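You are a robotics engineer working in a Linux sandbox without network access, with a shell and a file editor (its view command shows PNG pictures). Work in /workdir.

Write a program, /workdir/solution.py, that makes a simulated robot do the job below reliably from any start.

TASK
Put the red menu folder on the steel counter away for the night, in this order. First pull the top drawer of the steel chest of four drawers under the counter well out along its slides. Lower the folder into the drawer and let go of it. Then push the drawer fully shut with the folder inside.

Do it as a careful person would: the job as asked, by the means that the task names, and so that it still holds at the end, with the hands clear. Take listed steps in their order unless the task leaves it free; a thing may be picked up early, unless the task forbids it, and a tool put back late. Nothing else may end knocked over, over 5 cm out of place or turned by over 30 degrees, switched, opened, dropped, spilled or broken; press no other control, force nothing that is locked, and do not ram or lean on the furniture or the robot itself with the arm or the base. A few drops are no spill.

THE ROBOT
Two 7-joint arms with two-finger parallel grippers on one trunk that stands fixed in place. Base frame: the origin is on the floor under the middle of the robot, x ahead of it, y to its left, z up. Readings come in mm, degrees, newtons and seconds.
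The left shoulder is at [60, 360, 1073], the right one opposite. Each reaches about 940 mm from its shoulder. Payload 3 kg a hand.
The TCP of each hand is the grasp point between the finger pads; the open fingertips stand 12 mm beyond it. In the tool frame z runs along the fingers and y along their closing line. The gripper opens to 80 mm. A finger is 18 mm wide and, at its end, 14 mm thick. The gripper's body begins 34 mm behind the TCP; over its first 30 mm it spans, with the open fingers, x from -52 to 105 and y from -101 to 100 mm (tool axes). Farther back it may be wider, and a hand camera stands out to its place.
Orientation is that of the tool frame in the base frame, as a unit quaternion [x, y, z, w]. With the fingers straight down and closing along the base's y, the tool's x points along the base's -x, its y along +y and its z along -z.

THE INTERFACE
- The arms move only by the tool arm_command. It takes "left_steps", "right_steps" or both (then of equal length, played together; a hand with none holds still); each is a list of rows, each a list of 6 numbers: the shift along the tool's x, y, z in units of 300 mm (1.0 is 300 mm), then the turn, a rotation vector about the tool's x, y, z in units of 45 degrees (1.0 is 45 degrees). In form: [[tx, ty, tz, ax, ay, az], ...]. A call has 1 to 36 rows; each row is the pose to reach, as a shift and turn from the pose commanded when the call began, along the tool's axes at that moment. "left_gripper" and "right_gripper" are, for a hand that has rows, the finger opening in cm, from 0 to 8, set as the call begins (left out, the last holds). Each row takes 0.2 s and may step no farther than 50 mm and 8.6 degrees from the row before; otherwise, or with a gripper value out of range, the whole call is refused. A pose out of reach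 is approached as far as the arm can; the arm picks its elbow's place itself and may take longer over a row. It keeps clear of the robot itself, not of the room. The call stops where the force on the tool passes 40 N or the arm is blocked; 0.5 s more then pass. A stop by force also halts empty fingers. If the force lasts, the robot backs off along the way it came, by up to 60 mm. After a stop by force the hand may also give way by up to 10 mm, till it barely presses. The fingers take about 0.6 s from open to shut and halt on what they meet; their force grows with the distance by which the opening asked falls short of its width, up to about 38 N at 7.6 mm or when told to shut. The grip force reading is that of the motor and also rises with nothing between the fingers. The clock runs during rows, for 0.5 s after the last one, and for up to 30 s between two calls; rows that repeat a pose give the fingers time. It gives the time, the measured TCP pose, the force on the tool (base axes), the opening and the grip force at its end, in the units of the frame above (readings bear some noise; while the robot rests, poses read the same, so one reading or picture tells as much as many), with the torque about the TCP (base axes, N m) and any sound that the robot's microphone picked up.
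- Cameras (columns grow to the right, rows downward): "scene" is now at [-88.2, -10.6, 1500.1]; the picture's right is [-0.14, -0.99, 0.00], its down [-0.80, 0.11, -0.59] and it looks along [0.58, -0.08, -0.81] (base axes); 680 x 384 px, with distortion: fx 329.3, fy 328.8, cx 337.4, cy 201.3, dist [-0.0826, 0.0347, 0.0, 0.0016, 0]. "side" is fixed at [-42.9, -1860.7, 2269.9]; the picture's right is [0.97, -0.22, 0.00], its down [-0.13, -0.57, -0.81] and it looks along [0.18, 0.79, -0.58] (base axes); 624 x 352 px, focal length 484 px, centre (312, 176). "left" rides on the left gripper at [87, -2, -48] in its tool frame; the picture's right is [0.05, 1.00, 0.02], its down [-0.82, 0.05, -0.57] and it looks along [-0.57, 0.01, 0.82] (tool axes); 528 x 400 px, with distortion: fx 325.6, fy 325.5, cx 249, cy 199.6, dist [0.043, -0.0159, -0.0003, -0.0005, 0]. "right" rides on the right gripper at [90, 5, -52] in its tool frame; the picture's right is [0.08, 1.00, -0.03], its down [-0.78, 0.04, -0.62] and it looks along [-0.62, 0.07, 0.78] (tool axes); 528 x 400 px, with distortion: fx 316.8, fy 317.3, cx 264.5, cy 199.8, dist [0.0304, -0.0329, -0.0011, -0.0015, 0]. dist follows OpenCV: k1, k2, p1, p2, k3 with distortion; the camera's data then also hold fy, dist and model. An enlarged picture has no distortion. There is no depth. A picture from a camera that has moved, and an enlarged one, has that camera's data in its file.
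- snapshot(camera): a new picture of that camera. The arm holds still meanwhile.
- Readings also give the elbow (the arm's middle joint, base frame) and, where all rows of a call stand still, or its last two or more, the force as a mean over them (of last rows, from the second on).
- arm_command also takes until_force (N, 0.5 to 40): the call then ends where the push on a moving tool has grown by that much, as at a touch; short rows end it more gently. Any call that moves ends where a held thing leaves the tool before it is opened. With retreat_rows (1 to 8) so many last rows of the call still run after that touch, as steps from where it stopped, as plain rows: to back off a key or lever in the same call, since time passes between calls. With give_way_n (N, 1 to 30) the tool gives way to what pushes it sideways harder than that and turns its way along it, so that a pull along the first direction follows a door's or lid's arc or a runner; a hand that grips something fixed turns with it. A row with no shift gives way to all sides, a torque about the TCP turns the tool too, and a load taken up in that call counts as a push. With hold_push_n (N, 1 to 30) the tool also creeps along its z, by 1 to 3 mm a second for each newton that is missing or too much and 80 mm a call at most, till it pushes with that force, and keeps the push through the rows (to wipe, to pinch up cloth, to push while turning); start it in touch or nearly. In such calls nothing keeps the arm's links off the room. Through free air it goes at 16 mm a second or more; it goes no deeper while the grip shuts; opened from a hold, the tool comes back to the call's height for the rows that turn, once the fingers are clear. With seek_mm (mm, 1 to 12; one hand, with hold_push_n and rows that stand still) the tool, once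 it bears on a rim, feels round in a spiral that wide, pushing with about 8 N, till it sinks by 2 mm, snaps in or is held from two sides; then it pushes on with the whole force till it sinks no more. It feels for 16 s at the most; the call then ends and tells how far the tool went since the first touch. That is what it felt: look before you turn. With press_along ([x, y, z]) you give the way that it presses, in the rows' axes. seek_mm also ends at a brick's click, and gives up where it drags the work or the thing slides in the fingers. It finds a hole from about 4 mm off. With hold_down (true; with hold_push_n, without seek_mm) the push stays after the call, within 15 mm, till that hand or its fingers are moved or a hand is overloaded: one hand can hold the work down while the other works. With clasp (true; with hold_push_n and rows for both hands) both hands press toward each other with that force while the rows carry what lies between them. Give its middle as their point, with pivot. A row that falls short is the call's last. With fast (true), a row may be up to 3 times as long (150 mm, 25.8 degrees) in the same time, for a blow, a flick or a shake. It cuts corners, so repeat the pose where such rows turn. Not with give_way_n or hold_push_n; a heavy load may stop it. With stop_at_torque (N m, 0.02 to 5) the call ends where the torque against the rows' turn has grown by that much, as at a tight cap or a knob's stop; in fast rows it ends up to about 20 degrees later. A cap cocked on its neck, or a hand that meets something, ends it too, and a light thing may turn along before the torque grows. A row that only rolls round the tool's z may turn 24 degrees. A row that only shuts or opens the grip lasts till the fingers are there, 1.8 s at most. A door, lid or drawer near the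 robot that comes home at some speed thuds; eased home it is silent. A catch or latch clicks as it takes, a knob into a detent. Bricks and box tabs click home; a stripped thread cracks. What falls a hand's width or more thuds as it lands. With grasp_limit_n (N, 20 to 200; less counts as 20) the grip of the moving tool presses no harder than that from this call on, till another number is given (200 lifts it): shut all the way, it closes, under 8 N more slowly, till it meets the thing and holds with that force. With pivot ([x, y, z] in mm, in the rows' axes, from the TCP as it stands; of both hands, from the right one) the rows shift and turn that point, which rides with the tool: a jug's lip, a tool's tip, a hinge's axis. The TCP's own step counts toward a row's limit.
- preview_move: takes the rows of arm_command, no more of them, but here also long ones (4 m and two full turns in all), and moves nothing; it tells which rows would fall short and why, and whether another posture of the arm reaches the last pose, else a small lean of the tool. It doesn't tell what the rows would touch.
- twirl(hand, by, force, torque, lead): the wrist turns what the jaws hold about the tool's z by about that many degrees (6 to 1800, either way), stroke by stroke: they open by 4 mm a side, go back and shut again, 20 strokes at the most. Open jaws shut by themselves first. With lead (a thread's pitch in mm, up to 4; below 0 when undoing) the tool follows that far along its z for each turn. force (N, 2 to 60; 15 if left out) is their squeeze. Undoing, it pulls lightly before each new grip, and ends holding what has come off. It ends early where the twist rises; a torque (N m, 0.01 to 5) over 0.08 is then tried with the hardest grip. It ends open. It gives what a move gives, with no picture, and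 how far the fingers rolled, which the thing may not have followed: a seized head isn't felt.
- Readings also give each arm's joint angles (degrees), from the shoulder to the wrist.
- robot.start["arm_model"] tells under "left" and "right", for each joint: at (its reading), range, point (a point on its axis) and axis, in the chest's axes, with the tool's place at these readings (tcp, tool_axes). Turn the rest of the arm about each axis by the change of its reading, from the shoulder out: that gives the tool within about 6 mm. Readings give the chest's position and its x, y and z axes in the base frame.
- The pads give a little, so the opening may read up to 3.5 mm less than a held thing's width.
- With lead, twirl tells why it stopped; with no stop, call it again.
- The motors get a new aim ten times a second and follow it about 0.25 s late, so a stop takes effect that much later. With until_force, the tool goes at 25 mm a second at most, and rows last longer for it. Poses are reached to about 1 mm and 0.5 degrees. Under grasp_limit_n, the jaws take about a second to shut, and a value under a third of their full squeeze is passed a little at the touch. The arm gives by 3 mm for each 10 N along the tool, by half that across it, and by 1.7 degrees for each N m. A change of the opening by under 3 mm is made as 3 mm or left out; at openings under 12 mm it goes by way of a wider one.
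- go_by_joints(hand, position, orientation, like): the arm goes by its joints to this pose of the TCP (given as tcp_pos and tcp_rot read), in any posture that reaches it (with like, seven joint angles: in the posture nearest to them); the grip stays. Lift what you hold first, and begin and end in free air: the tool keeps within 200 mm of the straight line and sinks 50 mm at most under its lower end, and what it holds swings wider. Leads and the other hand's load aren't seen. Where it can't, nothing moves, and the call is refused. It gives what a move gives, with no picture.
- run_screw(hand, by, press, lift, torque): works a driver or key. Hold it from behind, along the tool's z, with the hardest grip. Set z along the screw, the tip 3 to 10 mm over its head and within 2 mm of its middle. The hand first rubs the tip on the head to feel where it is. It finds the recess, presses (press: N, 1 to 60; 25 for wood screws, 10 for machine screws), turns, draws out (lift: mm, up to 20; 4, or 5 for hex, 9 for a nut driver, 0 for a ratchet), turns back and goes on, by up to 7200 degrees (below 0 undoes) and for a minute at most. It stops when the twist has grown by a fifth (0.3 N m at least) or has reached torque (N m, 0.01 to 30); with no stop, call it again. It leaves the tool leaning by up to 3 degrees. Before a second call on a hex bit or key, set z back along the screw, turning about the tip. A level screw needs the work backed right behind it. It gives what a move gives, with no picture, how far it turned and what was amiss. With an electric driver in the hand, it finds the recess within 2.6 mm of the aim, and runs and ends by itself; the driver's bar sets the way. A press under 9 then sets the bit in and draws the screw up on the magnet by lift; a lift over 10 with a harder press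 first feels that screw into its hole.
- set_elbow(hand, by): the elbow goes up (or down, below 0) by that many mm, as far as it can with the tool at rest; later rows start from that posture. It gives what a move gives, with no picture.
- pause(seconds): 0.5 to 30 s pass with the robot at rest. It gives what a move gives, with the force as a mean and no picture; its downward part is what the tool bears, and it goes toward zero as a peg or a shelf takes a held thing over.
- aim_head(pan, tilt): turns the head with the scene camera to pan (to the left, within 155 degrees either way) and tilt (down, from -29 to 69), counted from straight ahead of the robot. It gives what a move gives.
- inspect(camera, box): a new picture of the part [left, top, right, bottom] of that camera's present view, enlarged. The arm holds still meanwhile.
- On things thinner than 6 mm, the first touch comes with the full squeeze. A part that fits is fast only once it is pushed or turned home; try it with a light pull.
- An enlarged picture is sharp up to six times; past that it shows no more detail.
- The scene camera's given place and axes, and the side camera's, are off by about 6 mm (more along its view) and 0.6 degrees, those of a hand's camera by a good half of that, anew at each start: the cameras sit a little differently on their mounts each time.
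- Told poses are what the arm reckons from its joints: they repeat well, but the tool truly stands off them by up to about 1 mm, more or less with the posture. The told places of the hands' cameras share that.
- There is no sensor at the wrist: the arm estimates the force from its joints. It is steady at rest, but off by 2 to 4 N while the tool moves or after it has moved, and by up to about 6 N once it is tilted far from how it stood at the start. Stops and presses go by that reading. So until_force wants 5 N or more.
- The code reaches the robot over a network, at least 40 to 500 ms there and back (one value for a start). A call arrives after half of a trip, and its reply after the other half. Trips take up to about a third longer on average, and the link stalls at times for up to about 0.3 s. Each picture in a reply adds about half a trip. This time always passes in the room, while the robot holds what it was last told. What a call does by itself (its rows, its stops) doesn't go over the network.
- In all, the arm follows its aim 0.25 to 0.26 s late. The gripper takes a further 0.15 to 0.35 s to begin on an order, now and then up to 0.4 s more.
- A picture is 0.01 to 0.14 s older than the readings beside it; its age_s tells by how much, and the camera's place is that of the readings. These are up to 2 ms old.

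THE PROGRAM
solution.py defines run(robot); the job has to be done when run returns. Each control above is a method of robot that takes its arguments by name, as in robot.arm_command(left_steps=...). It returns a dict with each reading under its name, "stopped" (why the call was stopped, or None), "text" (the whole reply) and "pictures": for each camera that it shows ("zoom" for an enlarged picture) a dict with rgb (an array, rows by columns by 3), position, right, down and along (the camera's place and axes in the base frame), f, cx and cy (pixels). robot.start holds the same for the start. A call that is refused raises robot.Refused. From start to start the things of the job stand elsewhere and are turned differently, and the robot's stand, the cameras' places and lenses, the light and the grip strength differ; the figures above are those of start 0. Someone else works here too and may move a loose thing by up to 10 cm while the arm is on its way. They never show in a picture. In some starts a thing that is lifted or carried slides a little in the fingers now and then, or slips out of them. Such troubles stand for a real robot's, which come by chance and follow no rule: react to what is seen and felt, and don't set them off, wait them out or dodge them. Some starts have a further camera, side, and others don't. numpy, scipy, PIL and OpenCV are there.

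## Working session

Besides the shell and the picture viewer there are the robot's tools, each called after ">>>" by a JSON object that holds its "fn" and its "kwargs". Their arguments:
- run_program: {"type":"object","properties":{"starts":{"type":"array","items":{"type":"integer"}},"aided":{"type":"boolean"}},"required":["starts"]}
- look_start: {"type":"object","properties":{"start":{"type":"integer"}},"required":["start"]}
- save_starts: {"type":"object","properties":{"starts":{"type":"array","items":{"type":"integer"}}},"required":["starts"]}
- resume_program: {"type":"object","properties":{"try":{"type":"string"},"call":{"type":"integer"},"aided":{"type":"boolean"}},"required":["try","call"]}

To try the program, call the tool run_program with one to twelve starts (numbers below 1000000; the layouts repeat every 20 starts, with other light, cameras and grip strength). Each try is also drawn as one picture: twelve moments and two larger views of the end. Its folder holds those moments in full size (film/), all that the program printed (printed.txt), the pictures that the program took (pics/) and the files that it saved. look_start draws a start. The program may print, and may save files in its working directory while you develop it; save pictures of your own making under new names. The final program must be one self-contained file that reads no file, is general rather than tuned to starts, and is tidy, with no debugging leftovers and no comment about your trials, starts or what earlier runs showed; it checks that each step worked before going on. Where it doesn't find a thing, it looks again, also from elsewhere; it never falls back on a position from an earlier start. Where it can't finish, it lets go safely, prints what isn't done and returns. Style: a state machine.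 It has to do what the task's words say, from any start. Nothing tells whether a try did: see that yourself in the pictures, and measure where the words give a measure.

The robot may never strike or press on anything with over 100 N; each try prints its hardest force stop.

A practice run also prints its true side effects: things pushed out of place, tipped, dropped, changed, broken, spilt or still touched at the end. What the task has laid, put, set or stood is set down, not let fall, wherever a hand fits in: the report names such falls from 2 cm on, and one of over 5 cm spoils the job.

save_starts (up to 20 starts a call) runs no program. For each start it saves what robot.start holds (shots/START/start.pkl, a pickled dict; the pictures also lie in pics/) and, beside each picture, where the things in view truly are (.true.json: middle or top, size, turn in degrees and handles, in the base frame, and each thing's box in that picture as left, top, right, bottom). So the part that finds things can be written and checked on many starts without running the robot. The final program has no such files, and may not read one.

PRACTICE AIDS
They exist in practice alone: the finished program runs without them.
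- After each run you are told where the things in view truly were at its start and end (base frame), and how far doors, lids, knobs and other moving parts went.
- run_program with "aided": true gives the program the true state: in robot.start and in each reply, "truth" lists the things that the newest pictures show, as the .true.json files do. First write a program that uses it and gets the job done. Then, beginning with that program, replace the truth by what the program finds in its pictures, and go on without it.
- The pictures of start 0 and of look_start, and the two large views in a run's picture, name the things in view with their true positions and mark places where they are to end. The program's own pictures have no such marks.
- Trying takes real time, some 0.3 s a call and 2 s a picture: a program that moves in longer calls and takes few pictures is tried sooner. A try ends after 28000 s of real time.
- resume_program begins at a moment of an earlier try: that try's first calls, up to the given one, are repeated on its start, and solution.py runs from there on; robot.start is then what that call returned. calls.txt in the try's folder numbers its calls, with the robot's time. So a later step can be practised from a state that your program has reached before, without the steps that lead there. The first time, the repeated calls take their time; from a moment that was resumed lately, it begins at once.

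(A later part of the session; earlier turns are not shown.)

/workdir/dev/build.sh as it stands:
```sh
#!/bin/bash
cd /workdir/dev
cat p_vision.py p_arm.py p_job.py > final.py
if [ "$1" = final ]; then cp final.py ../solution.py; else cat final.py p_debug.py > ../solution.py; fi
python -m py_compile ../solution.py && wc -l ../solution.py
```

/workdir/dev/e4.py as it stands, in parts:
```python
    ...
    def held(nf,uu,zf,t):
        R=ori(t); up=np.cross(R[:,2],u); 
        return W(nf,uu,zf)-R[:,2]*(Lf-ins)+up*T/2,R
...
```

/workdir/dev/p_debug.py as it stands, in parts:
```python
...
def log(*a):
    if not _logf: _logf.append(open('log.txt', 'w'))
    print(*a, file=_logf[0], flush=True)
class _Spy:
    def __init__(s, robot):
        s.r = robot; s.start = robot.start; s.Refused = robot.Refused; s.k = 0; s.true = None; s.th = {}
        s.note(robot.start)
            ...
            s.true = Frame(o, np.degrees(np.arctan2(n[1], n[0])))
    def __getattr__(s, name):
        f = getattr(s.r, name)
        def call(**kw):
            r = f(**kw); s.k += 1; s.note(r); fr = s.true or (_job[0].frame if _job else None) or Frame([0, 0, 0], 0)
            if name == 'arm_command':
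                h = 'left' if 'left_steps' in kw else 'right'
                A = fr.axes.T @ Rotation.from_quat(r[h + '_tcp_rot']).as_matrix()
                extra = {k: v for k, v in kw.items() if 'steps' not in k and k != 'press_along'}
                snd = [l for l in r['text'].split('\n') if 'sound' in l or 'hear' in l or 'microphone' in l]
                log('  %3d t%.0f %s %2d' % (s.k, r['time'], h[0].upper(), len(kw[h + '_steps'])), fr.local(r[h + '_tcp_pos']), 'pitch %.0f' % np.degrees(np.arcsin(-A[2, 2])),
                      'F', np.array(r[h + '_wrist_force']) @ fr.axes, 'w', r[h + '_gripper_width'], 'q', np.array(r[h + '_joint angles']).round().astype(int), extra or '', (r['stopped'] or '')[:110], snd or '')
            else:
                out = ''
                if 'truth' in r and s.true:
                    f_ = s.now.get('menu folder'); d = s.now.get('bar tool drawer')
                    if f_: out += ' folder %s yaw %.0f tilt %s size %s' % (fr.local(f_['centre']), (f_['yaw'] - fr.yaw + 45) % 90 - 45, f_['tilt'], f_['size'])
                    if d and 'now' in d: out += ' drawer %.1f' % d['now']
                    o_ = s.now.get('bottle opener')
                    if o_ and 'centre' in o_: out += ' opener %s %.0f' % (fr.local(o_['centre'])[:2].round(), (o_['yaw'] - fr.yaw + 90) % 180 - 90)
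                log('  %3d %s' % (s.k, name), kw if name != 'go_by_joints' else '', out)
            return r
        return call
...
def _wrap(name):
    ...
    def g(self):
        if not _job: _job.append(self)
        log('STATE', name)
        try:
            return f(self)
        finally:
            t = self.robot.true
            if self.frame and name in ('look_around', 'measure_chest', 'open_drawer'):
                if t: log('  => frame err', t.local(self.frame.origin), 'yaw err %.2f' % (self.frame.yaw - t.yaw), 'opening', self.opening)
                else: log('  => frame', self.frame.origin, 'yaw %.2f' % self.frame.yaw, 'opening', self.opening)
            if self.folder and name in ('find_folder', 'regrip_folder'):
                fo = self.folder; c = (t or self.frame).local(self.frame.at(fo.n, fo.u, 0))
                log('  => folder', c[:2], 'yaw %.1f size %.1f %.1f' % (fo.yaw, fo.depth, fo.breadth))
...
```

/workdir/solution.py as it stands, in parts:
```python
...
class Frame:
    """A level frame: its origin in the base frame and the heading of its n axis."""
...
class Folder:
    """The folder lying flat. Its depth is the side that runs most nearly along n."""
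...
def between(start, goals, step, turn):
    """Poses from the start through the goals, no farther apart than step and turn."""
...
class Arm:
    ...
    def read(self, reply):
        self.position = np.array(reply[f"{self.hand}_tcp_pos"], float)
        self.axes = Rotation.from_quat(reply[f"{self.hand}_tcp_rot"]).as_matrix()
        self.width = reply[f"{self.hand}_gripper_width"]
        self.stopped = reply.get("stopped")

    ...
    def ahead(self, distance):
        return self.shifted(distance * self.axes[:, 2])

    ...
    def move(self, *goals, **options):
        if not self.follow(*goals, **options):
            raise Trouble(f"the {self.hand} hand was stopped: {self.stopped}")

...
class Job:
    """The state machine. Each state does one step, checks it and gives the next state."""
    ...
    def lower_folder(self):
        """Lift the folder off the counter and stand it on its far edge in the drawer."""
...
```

View /workdir/runs/013_start9/film.png

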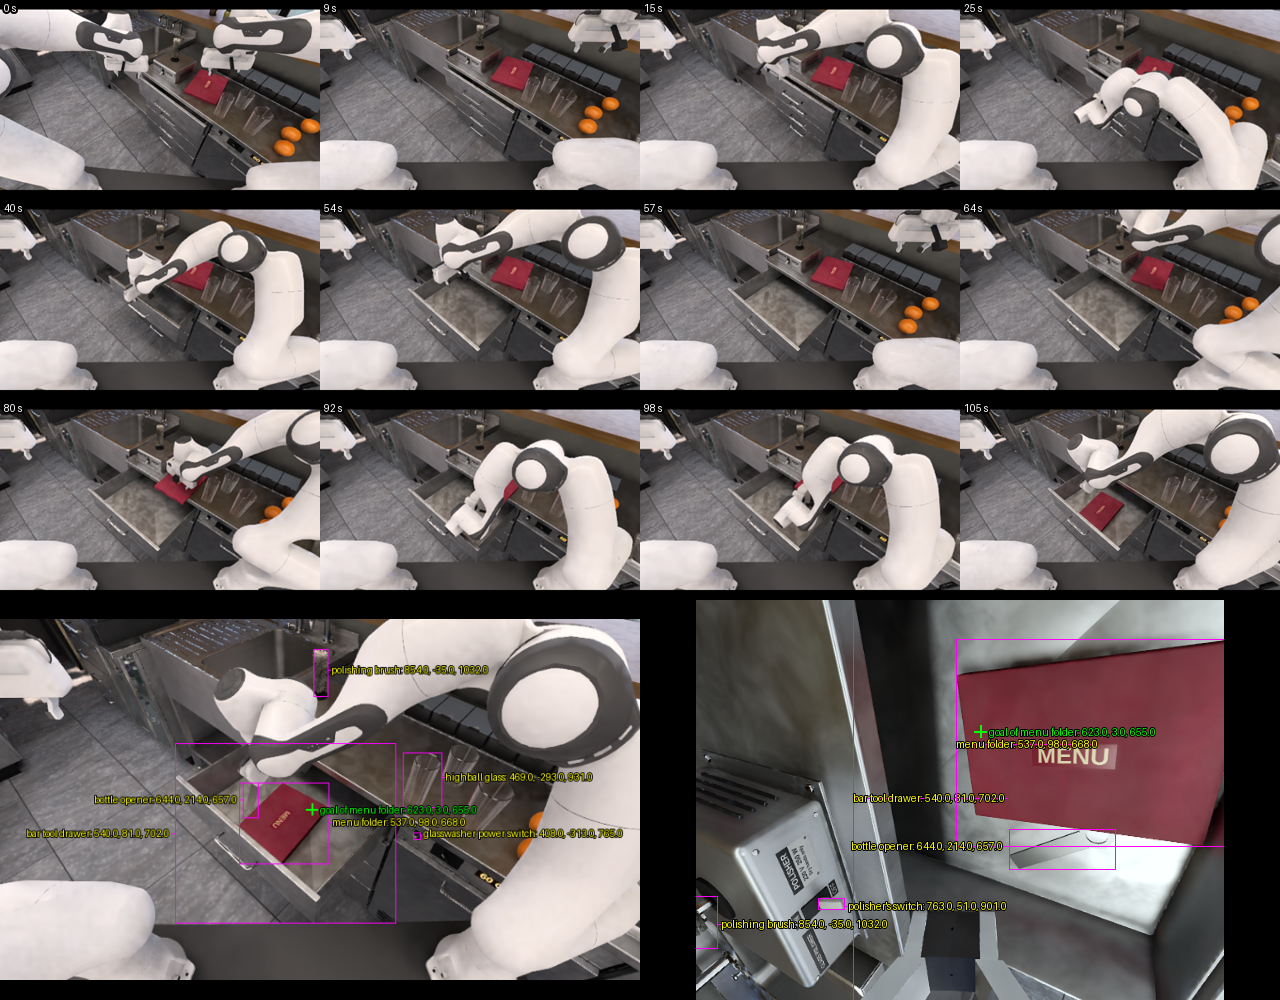

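```bash
cd /workdir/dev
python - <<'E'
s=open('p_debug.py').read()
s=s.replace("(r['stopped'] or '')[:110], snd or '')","(r['stopped'] or '')[11:85], snd or '', s.held(r, h, fr))")
s=s.replace("    def __getattr__(s, name):","""    def held(s, r, h, fr):
        f = s.now.get('menu folder') if 'truth' in r else None; d = s.now.get('bar tool drawer') if 'truth' in r else None
        if not f or s.state not in ('take_folder', 'lower_folder', 'regrip_folder', 'lay_folder'):
            return 'D%.1f' % d['now'] if d and 'now' in d and 'drawer' in s.state else ''
        A = Rotation.from_quat(r[h + '_tcp_rot']).as_matrix(); c = (np.array(f['centre']) - r[h + '_tcp_pos']) @ A
        return '| in tool %s tilt %s foot %.0f D%s' % (c.round(), f['tilt'], f['foot_top_z'][0] - fr.origin[2], d and d.get('now'))
    def __getattr__(s, name):""")
s=s.replace("s.th = {}","s.th = {}; s.state = ''").replace("        log('STATE', name)","        log('STATE', name); self.robot.state = name")
open('p_debug.py','w').write(s)
E
./build.sh
cat >> ../solution.py <<'E'
def run(robot):
    spy=_Spy(robot); job=Job(spy); job.frame=spy.true=Frame([637.8,-10.8,858],-43.0); job.opening=360; job.folder=Folder(85.2,-135.6,2.7,276.3,202.3)
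    def carry(self,*goals,**o):
        for p in between((self.arm.position,self.arm.axes),goals,25,4)[1::2]: self.arm.move(p,step=26,turn=4.2)
    Job.carry=lambda self,*g,**o: carry(self,*g,**o) if len(g)>1 else None
    try: job.lower_folder()
    except Trouble as t: print(t)
    print(open('log.txt').read())
E
```

```text
808 ../solution.py
```

>>> {"fn": "resume_program", "kwargs": {"try": "013_start9", "call": 43, "aided": true}}

```text
start 9: the program ran to its end; ended at 111 s after 8 calls; force stops 0; side effects: menu folder was dropped, not set down; menu folder was let fall 15 cm into its place; picture: runs/014_start9/film.png
truly, at the start (base frame, mm): bar tool drawer middle [758.0, -123.0, 702.0], slid to 61.3 (shut 0.0, open 484.0); menu folder middle [701.0, -254.0, 869.0], turned 152.0 degrees; highball glass middle [469.0, -293.0, 931.0], turned -130.0 degrees; beer glass middle [374.0, -427.0, 933.0], turned 65.0 degrees; tumbler middle [547.0, -430.0, 911.0], turned 95.0 degrees; polisher's switch middle [763.0, 51.0, 901.0], turned to -0.0 degrees (shut 0.0, open 50.0); glasswasher power switch middle [408.0, -313.0, 765.0], turned to 50.0 degrees (shut 0.0, open 50.0); polishing brush middle [854.0, -35.0, 1032.0], turned to 0.0 degrees (shut 0.0, open 360.0); glasswasher programme dial middle [344.0, -390.0, 758.0], turned to -0.0 degrees (shut 0.0, open 90.0); orange middle [271.0, -538.0, 893.0], turned 93.0 degrees
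truly, at the end (base frame, mm): bar tool drawer middle [538.0, 83.0, 702.0], slid to 362.9 (shut 0.0, open 484.0); menu folder middle [609.0, 166.0, 683.0], turned 42.0 degrees; bar tool drawer top [621.0, 5.0, 655.0], turned -133.0 degrees; polisher's switch middle [763.0, 51.0, 901.0], turned to -0.0 degrees (shut 0.0, open 50.0); highball glass middle [469.0, -293.0, 931.0], turned -130.0 degrees; polishing brush middle [854.0, -35.0, 1032.0], turned to 0.0 degrees (shut 0.0, open 360.0)
truly, parts that move: bar tool drawer slides from 0 (shut) to 484 (open) mm: 61.3 at the start, 61.3 to 362.9 on the way, 362.9 at the end; polisher's switch turns from 0 (shut) to 50 (open) degrees: -0 at the start, -0 to -0 on the way, -0 at the end; glasswasher power switch turns from 0 (shut) to 50 (open) degrees: 50 at the start, 50 to 50 on the way, 50 at the end; polishing brush turns from 0 (shut) to 360 (open) degrees: 0 at the start, 0 to 0 on the way, 0 at the end; glasswasher programme dial turns from 0 (shut) to 90 (open) degrees: -0 at the start, -0 to -0 on the way, -0 at the end; coaster drawer slides from 0 (shut) to 484 (open) mm: 0 at the start, 0 to 0 on the way, 0 at the end; lid of the olive well turns from 0 (shut) to 95 (open) degrees: -0 at the start, -0 to -0 on the way, -0 at the end; lid of the cherry well turns from 0 (shut) to 95 (open) degrees: -0 at the start, -0 to -0 on the way, -0 at the end
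the right hand was stopped: stopped in row 2 (right hand): the held thing left the tool; the commanded pose is now the measured one
STATE lower_folder
    1 t101 R  2 [ -60.7 -143.1   55.8] pitch 5 F [-2.  -0.6 -3.3] w 21.8 q [ 31  30  27 126 -90  99  64]    | in tool [  1.   0. 106.] tilt 5 foot 22 D360.9
    2 t102 R  2 [ -96.  -144.4   76.7] pitch 10 F [-2.4 -1.2 -3.5] w 21.8 q [ 31  26  30 126 -84  97  61]    | in tool [  0.   1. 106.] tilt 10 foot 23 D360.9
    3 t104 R  2 [-127.1 -145.1  100.9] pitch 16 F [-2.  -0.4 -3.4] w 21.8 q [ 30  21  34 127 -77  93  58]    | in tool [  0.   0. 105.] tilt 16 foot 23 D360.9
    4 t105 R  2 [-153.1 -146.6  129.3] pitch 22 F [-0.9 -0.7 -2.5] w 21.8 q [ 29  14  36 127 -70  88  52]    | in tool [  0.   0. 106.] tilt 23 foot 25 D360.9
    5 t106 R  2 [-180.3 -148.   159.3] pitch 30 F [-0.7  0.  -3.9] w 21.8 q [ 28   8  39 126 -61  84  47]    | in tool [ -0.   0. 106.] tilt 30 foot 26 D360.9
    6 t108 R  2 [-190.4 -119.2  180.1] pitch 38 F [-1.2 -0.5 -2.8] w 21.8 q [ 27  10  38 119 -56  82  41]    | in tool [  1.   0. 106.] tilt 38 foot 20 D360.9
    7 t109 R  2 [-203.6  -89.4  202.9] pitch 45 F [-2.3  0.2 -3.6] w 21.8 q [ 26  12  39 112 -50  82  36]    | in tool [  0.   0. 106.] tilt 45 foot 22 D360.9
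    8 t111 R  2 [-187.   -64.3  181.7] pitch 53 F [-1.4 -0.2 -0.6] w 0.0 q [ 24  15  37 109 -47  76  33]  row 2 (right hand): the held thing left the tool; the commanded pose is no ['heard: thud'] | in tool [-186.  166.  246.] tilt 45 foot -196 D362.2
```

```bash
cd /workdir/dev
./build.sh
cat >> ../solution.py <<'E'
def run(robot):
    spy=_Spy(robot); job=Job(spy); job.frame=spy.true=Frame([637.8,-10.8,858],-43.0); job.opening=360; job.folder=Folder(85.2,-135.6,2.7,276.3,202.3); spy.state='lower_folder'
    h=job.held_pose
    try:
        job.arm.move(h(125,-135,25,12,34),h(30,-135,40,20,34),h(-70,-135,40,30,34),step=25,turn=4)
        for p in between(job.arm.ahead(0),[h(-90,-135,20,45,34),h(-90,-90,20,45,34),h(-90,-40,-60,60,34),h(-90,-40,-170,75,34)],15,2.5): job.arm.move(p)
    except Trouble as t: print(t)
    robot.pause(seconds=2)
    print(open('log.txt').read())
E
```

```text
808 ../solution.py
```

>>> {"fn": "resume_program", "kwargs": {"try": "013_start9", "call": 43, "aided": true}}

```text
start 9: the program ran to its end; ended at 135 s after 27 calls; force stops 0; side effects: menu folder tipped; menu folder is still touched; picture: runs/015_start9/film.png
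truly, at the start (base frame, mm): bar tool drawer middle [758.0, -123.0, 702.0], slid to 61.3 (shut 0.0, open 484.0); menu folder middle [701.0, -254.0, 869.0], turned 152.0 degrees; highball glass middle [469.0, -293.0, 931.0], turned -130.0 degrees; beer glass middle [374.0, -427.0, 933.0], turned 65.0 degrees; tumbler middle [547.0, -430.0, 911.0], turned 95.0 degrees; polisher's switch middle [763.0, 51.0, 901.0], turned to -0.0 degrees (shut 0.0, open 50.0); glasswasher power switch middle [408.0, -313.0, 765.0], turned to 50.0 degrees (shut 0.0, open 50.0); polishing brush middle [854.0, -35.0, 1032.0], turned to 0.0 degrees (shut 0.0, open 360.0); glasswasher programme dial middle [344.0, -390.0, 758.0], turned to -0.0 degrees (shut 0.0, open 90.0); orange middle [271.0, -538.0, 893.0], turned 93.0 degrees
truly, at the end (base frame, mm): bar tool drawer middle [539.0, 81.0, 702.0], slid to 360.9 (shut 0.0, open 484.0); menu folder middle [527.0, 38.0, 822.0], turned 136.0 degrees; bar tool drawer top [622.0, 4.0, 655.0], turned -133.0 degrees; polisher's switch middle [763.0, 51.0, 901.0], turned to -0.0 degrees (shut 0.0, open 50.0); bottle opener middle [643.0, 215.0, 657.0], turned -92.0 degrees; highball glass middle [469.0, -293.0, 931.0], turned -130.0 degrees; polishing brush middle [854.0, -35.0, 1032.0], turned to 0.0 degrees (shut 0.0, open 360.0); glasswasher power switch middle [408.0, -313.0, 765.0], turned to 50.0 degrees (shut 0.0, open 50.0)
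truly, parts that move: bar tool drawer slides from 0 (shut) to 484 (open) mm: 61.3 at the start, 61.3 to 360.9 on the way, 360.9 at the end; polisher's switch turns from 0 (shut) to 50 (open) degrees: -0 at the start, -0 to -0 on the way, -0 at the end; glasswasher power switch turns from 0 (shut) to 50 (open) degrees: 50 at the start, 50 to 50 on the way, 50 at the end; polishing brush turns from 0 (shut) to 360 (open) degrees: 0 at the start, 0 to 0 on the way, 0 at the end; glasswasher programme dial turns from 0 (shut) to 90 (open) degrees: -0 at the start, -0 to -0 on the way, -0 at the end
.1] w 21.8 q [ 29  14  42 110 -49  86  40]    | in tool [ -0.   1. 106.] tilt 45 foot 16 D360.9
   12 t115 R  1 [-253.4  -88.9  198. ] pitch 45 F [-1.4 -0.2 -1.9] w 21.8 q [ 30  16  41 107 -50  88  40]    | in tool [ -0.   0. 106.] tilt 45 foot 15 D360.9
   13 t116 R  1 [-246.3  -81.8  192.6] pitch 47 F [-1.8 -0.2 -2.1] w 21.8 q [ 28  16  41 108 -50  84  39]    | in tool [ -0.  -0. 106.] tilt 48 foot 4 D360.9
   14 t118 R  1 [-236.6  -73.7  184.2] pitch 50 F [-1.1 -0.9 -3.9] w 21.8 q [ 27  17  40 107 -48  82  38]    | in tool [  0.  -0. 106.] tilt 50 foot -12 D360.9
   15 t119 R  1 [-227.8  -64.5  176.6] pitch 52 F [-1.7 -0.9 -3.2] w 21.8 q [ 26  18  40 107 -48  80  37]    | in tool [ -0.   0. 105.] tilt 53 foot -25 D360.9
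   16 t120 R  1 [-219.5  -56.2  170.2] pitch 55 F [-1.5 -0.7 -3. ] w 21.8 q [ 24  19  40 106 -47  77  35]    | in tool [  0.   1. 106.] tilt 55 foot -38 D360.9
   17 t121 R  1 [-210.6  -48.9  162. ] pitch 57 F [-2.5 -1.  -2.5] w 21.8 q [ 21  21  42 106 -47  76  34]    | in tool [ -0.   0. 106.] tilt 57 foot -51 D360.9
   18 t122 R  1 [-202.3  -40.4  155.4] pitch 60 F [-1.5  0.3 -1.8] w 21.8 q [ 20  22  41 105 -46  73  33]    | in tool [ -1.   1. 106.] tilt 60 foot -64 D360.9
   19 t123 R  1 [-194.3  -39.6  143.6] pitch 62 F [-1.5 -0.7 -2.4] w 21.8 q [ 19  22  41 106 -45  71  32]    | in tool [ -0.   1. 106.] tilt 62 foot -78 D360.9
   20 t124 R  1 [-187.1  -40.4  132.9] pitch 64 F [-2.  -0.8 -1.8] w 21.8 q [ 17  22  41 107 -44  68  31]    | in tool [  0.   0. 106.] tilt 64 foot -93 D360.9
   21 t126 R  1 [-179.5  -39.7  122.1] pitch 66 F [-0.7 -1.  -2.1] w 21.8 q [ 16  23  41 108 -43  66  30]    | in tool [ -0.   0. 105.] tilt 66 foot -107 D360.9
   22 t127 R  1 [-172.7  -40.   111.3] pitch 67 F [-2.7 -1.1 -1.1] w 21.8 q [ 15  24  40 109 -43  64  30]    | in tool [ -0.  -0. 105.] tilt 67 foot -120 D360.9
   23 t128 R  1 [-165.   -40.5   99.4] pitch 69 F [-0.7 -0.5 -1.9] w 21.8 q [ 14  24  40 110 -42  61  29]    | in tool [ -0.   0. 106.] tilt 70 foot -135 D360.9
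   24 t129 R  1 [-158.1  -39.8   88.7] pitch 71 F [-0.9 -0.8 -2. ] w 21.8 q [ 12  25  40 110 -42  59  28]    | in tool [ -0.   1. 106.] tilt 71 foot -147 D360.9
   25 t130 R  1 [-149.8  -39.6   78.2] pitch 73 F [-1.3  0.5 -1.7] w 21.8 q [ 11  26  40 111 -41  57  26]    | in tool [ -0.   0. 106.] tilt 74 foot -161 D360.9
   26 t131 R  1 [-142.1  -40.4   66.4] pitch 75 F [-0.7 -1.1 -2.2] w 21.8 q [ 10  27  40 111 -40  55  25]    | in tool [  0.   1. 106.] tilt 75 foot -174 D360.9
```

```bash
cd /workdir/dev
cat > x1.sh <<'X'
./build.sh >/dev/null
cat >> ../solution.py <<E
def run(robot):
    spy=_Spy(robot); job=Job(spy); job.frame=spy.true=Frame([637.8,-10.8,858],-43.0); job.opening=360; job.folder=Folder(85.2,-135.6,2.7,276.3,202.3); spy.state='lower_folder'
    h=job.held_pose
    try:
        $1
    except Trouble as t: print(t)
    robot.pause(seconds=2)
    print(''.join(open('log.txt').readlines()[-4:]))
E
X
bash x1.sh "job.arm.move(h(125,-135,25,12,34),h(30,-135,40,20,34),h(-70,-135,40,30,34),h(-90,-135,20,45,34),h(-90,-90,20,45,34),h(-90,-40,-60,60,34),h(-90,-40,-170,75,34),step=25,turn=4)"
```

```text
(no output)
```

>>> {"fn": "resume_program", "kwargs": {"try": "013_start9", "call": 43, "aided": true}}

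```text
start 9: the program ran to its end; ended at 109 s after 2 calls; force stops 0; side effects: menu folder tipped; menu folder is still touched; picture: runs/016_start9/film.png
truly, at the start (base frame, mm): bar tool drawer middle [758.0, -123.0, 702.0], slid to 61.3 (shut 0.0, open 484.0); menu folder middle [701.0, -254.0, 869.0], turned 152.0 degrees; highball glass middle [469.0, -293.0, 931.0], turned -130.0 degrees; beer glass middle [374.0, -427.0, 933.0], turned 65.0 degrees; tumbler middle [547.0, -430.0, 911.0], turned 95.0 degrees; polisher's switch middle [763.0, 51.0, 901.0], turned to -0.0 degrees (shut 0.0, open 50.0); glasswasher power switch middle [408.0, -313.0, 765.0], turned to 50.0 degrees (shut 0.0, open 50.0); polishing brush middle [854.0, -35.0, 1032.0], turned to 0.0 degrees (shut 0.0, open 360.0); glasswasher programme dial middle [344.0, -390.0, 758.0], turned to -0.0 degrees (shut 0.0, open 90.0); orange middle [271.0, -538.0, 893.0], turned 93.0 degrees
truly, at the end (base frame, mm): bar tool drawer middle [539.0, 81.0, 702.0], slid to 360.9 (shut 0.0, open 484.0); menu folder middle [526.0, 38.0, 822.0], turned 136.0 degrees; bar tool drawer top [622.0, 4.0, 655.0], turned -133.0 degrees; polisher's switch middle [763.0, 51.0, 901.0], turned to -0.0 degrees (shut 0.0, open 50.0); bottle opener middle [643.0, 215.0, 657.0], turned -92.0 degrees; highball glass middle [469.0, -293.0, 931.0], turned -130.0 degrees; polishing brush middle [854.0, -35.0, 1032.0], turned to 0.0 degrees (shut 0.0, open 360.0); glasswasher power switch middle [408.0, -313.0, 765.0], turned to 50.0 degrees (shut 0.0, open 50.0)
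truly, parts that move: bar tool drawer slides from 0 (shut) to 484 (open) mm: 61.3 at the start, 61.3 to 360.9 on the way, 360.9 at the end; polisher's switch turns from 0 (shut) to 50 (open) degrees: -0 at the start, -0 to -0 on the way, -0 at the end; glasswasher power switch turns from 0 (shut) to 50 (open) degrees: 50 at the start, 50 to 50 on the way, 50 at the end; polishing brush turns from 0 (shut) to 360 (open) degrees: 0 at the start, 0 to 0 on the way, 0 at the end; glasswasher programme dial turns from 0 (shut) to 90 (open) degrees: -0 at the start, -0 to -0 on the way, -0 at the end
    1 t106 R 27 [-143.4  -39.9   66. ] pitch 74 F [-1.1 -1.7 -0.5] w 21.8 q [ 10  27  40 111 -42  55  26]    | in tool [ -0.   0. 106.] tilt 74 foot -173 D360.9
```

```bash
cd /workdir/dev
bash x1.sh "job.arm.move(h(126,-133,25,12,28,2.7),h(30,-138,25,30,28,2.7),h(-35,-89,20,45,28),step=25,turn=4)
        for p in between(job.arm.ahead(0),[h(-55,-40,-60,60,28),h(-80,-40,-177,75,28)],8,1.5): job.arm.move(p)"; sed -i 's/readlines()\[-4:\]/readlines()[-7:]/' ../solution.py
```

```text
(no output)
```

>>> {"fn": "resume_program", "kwargs": {"try": "013_start9", "call": 43, "aided": true}}

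```text
start 9: the program ran to its end; ended at 134 s after 26 calls; force stops 0; side effects: menu folder tipped; menu folder is still touched; picture: runs/017_start9/film.png
truly, at the start (base frame, mm): bar tool drawer middle [758.0, -123.0, 702.0], slid to 61.3 (shut 0.0, open 484.0); menu folder middle [701.0, -254.0, 869.0], turned 152.0 degrees; highball glass middle [469.0, -293.0, 931.0], turned -130.0 degrees; beer glass middle [374.0, -427.0, 933.0], turned 65.0 degrees; tumbler middle [547.0, -430.0, 911.0], turned 95.0 degrees; polisher's switch middle [763.0, 51.0, 901.0], turned to -0.0 degrees (shut 0.0, open 50.0); glasswasher power switch middle [408.0, -313.0, 765.0], turned to 50.0 degrees (shut 0.0, open 50.0); polishing brush middle [854.0, -35.0, 1032.0], turned to 0.0 degrees (shut 0.0, open 360.0); glasswasher programme dial middle [344.0, -390.0, 758.0], turned to -0.0 degrees (shut 0.0, open 90.0); orange middle [271.0, -538.0, 893.0], turned 93.0 degrees
truly, at the end (base frame, mm): bar tool drawer middle [539.0, 81.0, 702.0], slid to 360.9 (shut 0.0, open 484.0); menu folder middle [532.0, 33.0, 821.0], turned 136.0 degrees; bar tool drawer top [622.0, 4.0, 655.0], turned -133.0 degrees; polisher's switch middle [763.0, 51.0, 901.0], turned to -0.0 degrees (shut 0.0, open 50.0); bottle opener middle [643.0, 215.0, 657.0], turned -92.0 degrees; highball glass middle [469.0, -293.0, 931.0], turned -130.0 degrees; polishing brush middle [854.0, -35.0, 1032.0], turned to 0.0 degrees (shut 0.0, open 360.0); glasswasher power switch middle [408.0, -313.0, 765.0], turned to 50.0 degrees (shut 0.0, open 50.0)
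truly, parts that move: bar tool drawer slides from 0 (shut) to 484 (open) mm: 61.3 at the start, 61.3 to 360.9 on the way, 360.9 at the end; polisher's switch turns from 0 (shut) to 50 (open) degrees: -0 at the start, -0 to -0 on the way, -0 at the end; glasswasher power switch turns from 0 (shut) to 50 (open) degrees: 50 at the start, 50 to 50 on the way, 50 at the end; polishing brush turns from 0 (shut) to 360 (open) degrees: 0 at the start, 0 to 0 on the way, 0 at the end; glasswasher programme dial turns from 0 (shut) to 90 (open) degrees: -0 at the start, -0 to -0 on the way, -0 at the end
   19 t124 R  1 [-151.   -39.7  109.5] pitch 68 F [-0.9 -1.4 -2.8] w 21.8 q [ 16  22  36 110 -40  60  26]    | in tool [ -0.   0. 106.] tilt 69 foot -123 D360.9
   20 t126 R  1 [-147.4  -40.2  101.1] pitch 69 F [-0.5 -0.2 -3. ] w 21.8 q [ 16  22  36 110 -40  59  26]    | in tool [ -0.   0. 106.] tilt 69 foot -133 D360.9
   21 t127 R  1 [-145.9  -40.2   95.4] pitch 70 F [-1.2 -0.8 -1.2] w 21.8 q [ 15  23  36 110 -40  58  26]    | in tool [ -0.   0. 106.] tilt 70 foot -140 D360.9
   22 t128 R  1 [-142.5  -39.7   87.2] pitch 72 F [-0.8 -1.  -1.5] w 21.8 q [ 14  24  36 111 -39  57  25]    | in tool [  0.   0. 105.] tilt 72 foot -150 D360.9
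   23 t129 R  1 [-139.5  -40.7   80.1] pitch 72 F [-0.4 -1.  -1.6] w 21.8 q [ 12  25  37 111 -40  57  25]    | in tool [ -1.   0. 106.] tilt 73 foot -158 D360.9
   24 t130 R  1 [-136.6  -39.1   72.9] pitch 74 F [-1.2 -0.2 -2. ] w 21.8 q [ 12  26  37 111 -40  54  25]    | in tool [  0.  -0. 106.] tilt 74 foot -166 D360.9
   25 t131 R  1 [-134.4  -40.2   65.5] pitch 75 F [-1.8 -1.4 -1.2] w 21.8 q [ 11  26  37 112 -39  54  24]    | in tool [  0.   0. 106.] tilt 75 foot -175 D360.9
```

```bash
cd /workdir/dev
bash x1.sh "way=[h(126,-133,25,12,28,2.7),h(30,-138,25,30,28,2.7),h(-35,-89,20,45,28),h(-55,-40,-60,60,28),h(-80,-40,-177,75,28)]
        for k in range(12):
            job.arm.move(*way,step=25-k*0.1,turn=4); job.arm.move(*way[::-1],step=25-k*0.1,turn=4)"; sed -i 's/readlines()\[-4:\]/readlines()[-5:]/' ../solution.py
```

```text
(no output)
```

>>> {"fn": "resume_program", "kwargs": {"try": "013_start9", "call": 43, "aided": true}}

```text
start 9: the program ran to its end; ended at 150 s after 11 calls; force stops 0; side effects: none; picture: runs/018_start9/film.png
truly, at the start (base frame, mm): bar tool drawer middle [758.0, -123.0, 702.0], slid to 61.3 (shut 0.0, open 484.0); menu folder middle [701.0, -254.0, 869.0], turned 152.0 degrees; highball glass middle [469.0, -293.0, 931.0], turned -130.0 degrees; beer glass middle [374.0, -427.0, 933.0], turned 65.0 degrees; tumbler middle [547.0, -430.0, 911.0], turned 95.0 degrees; polisher's switch middle [763.0, 51.0, 901.0], turned to -0.0 degrees (shut 0.0, open 50.0); glasswasher power switch middle [408.0, -313.0, 765.0], turned to 50.0 degrees (shut 0.0, open 50.0); polishing brush middle [854.0, -35.0, 1032.0], turned to 0.0 degrees (shut 0.0, open 360.0); glasswasher programme dial middle [344.0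, -390.0, 758.0], turned to -0.0 degrees (shut 0.0, open 90.0); orange middle [271.0, -538.0, 893.0], turned 93.0 degrees
truly, at the end (base frame, mm): bar tool drawer middle [539.0, 82.0, 702.0], slid to 361.7 (shut 0.0, open 484.0); menu folder middle [487.0, 21.0, 666.0], turned 149.0 degrees; bar tool drawer top [622.0, 4.0, 655.0], turned -133.0 degrees; polisher's switch middle [763.0, 51.0, 901.0], turned to -0.0 degrees (shut 0.0, open 50.0); highball glass middle [469.0, -293.0, 931.0], turned -130.0 degrees; polishing brush middle [854.0, -35.0, 1032.0], turned to 0.0 degrees (shut 0.0, open 360.0)
truly, parts that move: bar tool drawer slides from 0 (shut) to 484 (open) mm: 61.3 at the start, 61.3 to 361.8 on the way, 361.7 at the end; polisher's switch turns from 0 (shut) to 50 (open) degrees: -0 at the start, -0 to -0 on the way, -0 at the end; glasswasher power switch turns from 0 (shut) to 50 (open) degrees: 50 at the start, 50 to 50 on the way, 50 at the end; polishing brush turns from 0 (shut) to 360 (open) degrees: 0 at the start, 0 to 0 on the way, 0 at the end; glasswasher programme dial turns from 0 (shut) to 90 (open) degrees: -0 at the start, -0 to -0 on the way, -0 at the end
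the right hand was stopped: stopped in row 11 (right hand): the held thing left the tool; the commanded pose is now the measured one
    6 t129 R 19 [-115.1 -144.4   86.2] pitch 13 F [-3.1 -0.5 -1.3] w 21.8 q [ 32  24  31 126 -80  95  60]    | in tool [  1.   1. 106.] tilt 13 foot 20 D360.9
    7 t134 R 19 [-134.1  -40.4   66. ] pitch 74 F [-0.2 -0.5 -3.3] w 21.8 q [ 12  26  37 112 -40  54  25]    | in tool [  0.   1. 106.] tilt 74 foot -173 D360.9
    8 t139 R 19 [-113.5 -144.1   85.9] pitch 13 F [-2.8 -0.5 -1.9] w 21.8 q [ 30  24  33 126 -81  96  60]    | in tool [ -0.   0. 106.] tilt 13 foot 18 D360.9
    9 t144 R 19 [-134.8  -39.8   65.5] pitch 75 F [-1.1 -0.2 -2.5] w 21.8 q [ 10  27  38 111 -40  54  25]    | in tool [  1.   1. 106.] tilt 75 foot -174 D360.9
   10 t147 R 19 [-197.9 -101.8  194.5] pitch 42 F [-1.2 -0.5 -0.2] w 0.0 q [ 25  11  40 115 -53  82  38]  row 11 (right hand): the held thing left the tool; the commanded pose is n ['heard: thud'] | in tool [-14. 215. 233.] tilt 27 foot -203 D361.8
```

```bash
cd /workdir/dev
bash x1.sh "way=[h(126,-133,35,12,28,2.7),h(30,-138,60,20,28,2.7),h(-70,-135,50,30,28),h(-100,-89,10,45,28),h(-100,-40,-60,60,28),h(-100,-40,-177,75,28)]
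        for k in range(30):
            job.arm.move(*way,step=25-k*0.1,turn=4); job.arm.move(*way[::-1],step=25-k*0.1,turn=4)"; sed -i 's/readlines()\[-4:\]/readlines()[-3:]/' ../solution.py
```

```text
(no output)
```

>>> {"fn": "resume_program", "kwargs": {"try": "013_start9", "call": 43, "aided": true}}

```text
start 9: the program ran to its end; ended at 124 s after 5 calls; force stops 0; side effects: none; picture: runs/019_start9/film.png
truly, at the start (base frame, mm): bar tool drawer middle [758.0, -123.0, 702.0], slid to 61.3 (shut 0.0, open 484.0); menu folder middle [701.0, -254.0, 869.0], turned 152.0 degrees; highball glass middle [469.0, -293.0, 931.0], turned -130.0 degrees; beer glass middle [374.0, -427.0, 933.0], turned 65.0 degrees; tumbler middle [547.0, -430.0, 911.0], turned 95.0 degrees; polisher's switch middle [763.0, 51.0, 901.0], turned to -0.0 degrees (shut 0.0, open 50.0); glasswasher power switch middle [408.0, -313.0, 765.0], turned to 50.0 degrees (shut 0.0, open 50.0); polishing brush middle [854.0, -35.0, 1032.0], turned to 0.0 degrees (shut 0.0, open 360.0); glasswasher programme dial middle [344.0, -390.0, 758.0], turned to -0.0 degrees (shut 0.0, open 90.0); orange middle [271.0, -538.0, 893.0], turned 93.0 degrees
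truly, at the end (base frame, mm): bar tool drawer middle [539.0, 81.0, 702.0], slid to 361.1 (shut 0.0, open 484.0); menu folder middle [538.0, 99.0, 668.0], turned 143.0 degrees; bar tool drawer top [622.0, 4.0, 655.0], turned -133.0 degrees; highball glass middle [469.0, -293.0, 931.0], turned -130.0 degrees; polisher's switch middle [763.0, 51.0, 901.0], turned to -0.0 degrees (shut 0.0, open 50.0)
truly, parts that move: bar tool drawer slides from 0 (shut) to 484 (open) mm: 61.3 at the start, 61.3 to 361.1 on the way, 361.1 at the end; polisher's switch turns from 0 (shut) to 50 (open) degrees: -0 at the start, -0 to -0 on the way, -0 at the end; glasswasher power switch turns from 0 (shut) to 50 (open) degrees: 50 at the start, 50 to 50 on the way, 50 at the end; polishing brush turns from 0 (shut) to 360 (open) degrees: 0 at the start, 0 to 0 on the way, 0 at the end; glasswasher programme dial turns from 0 (shut) to 90 (open) degrees: -0 at the start, -0 to -0 on the way, -0 at the end
the right hand was stopped: stopped in row 13 (right hand): the held thing left the tool; the commanded pose is now the measured one
    2 t112 R 23 [-114.1 -144.2   96.5] pitch 13 F [-1.6 -1.1 -2.9] w 21.8 q [ 30  22  33 127 -80  95  58]    | in tool [  0.   1. 106.] tilt 13 foot 30 D360.9
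    3 t117 R 23 [-154.4  -39.5   66.1] pitch 74 F [-0.5 -1.  -3.6] w 21.8 q [ 11  27  40 111 -41  55  27]    | in tool [ -0.   0. 106.] tilt 75 foot -174 D360.9
    4 t120 R 23 [-274.1 -114.   188.7] pitch 37 F [-1.6 -1.9  0.5] w 0.0 q [ 34  17  42 110 -54  94  46]  row 13 (right hand): the held thing left the tool; the commanded pose is n ['heard: thud'] | in tool [-131.  177.  227.] tilt 42 foot -197 D361.0
```

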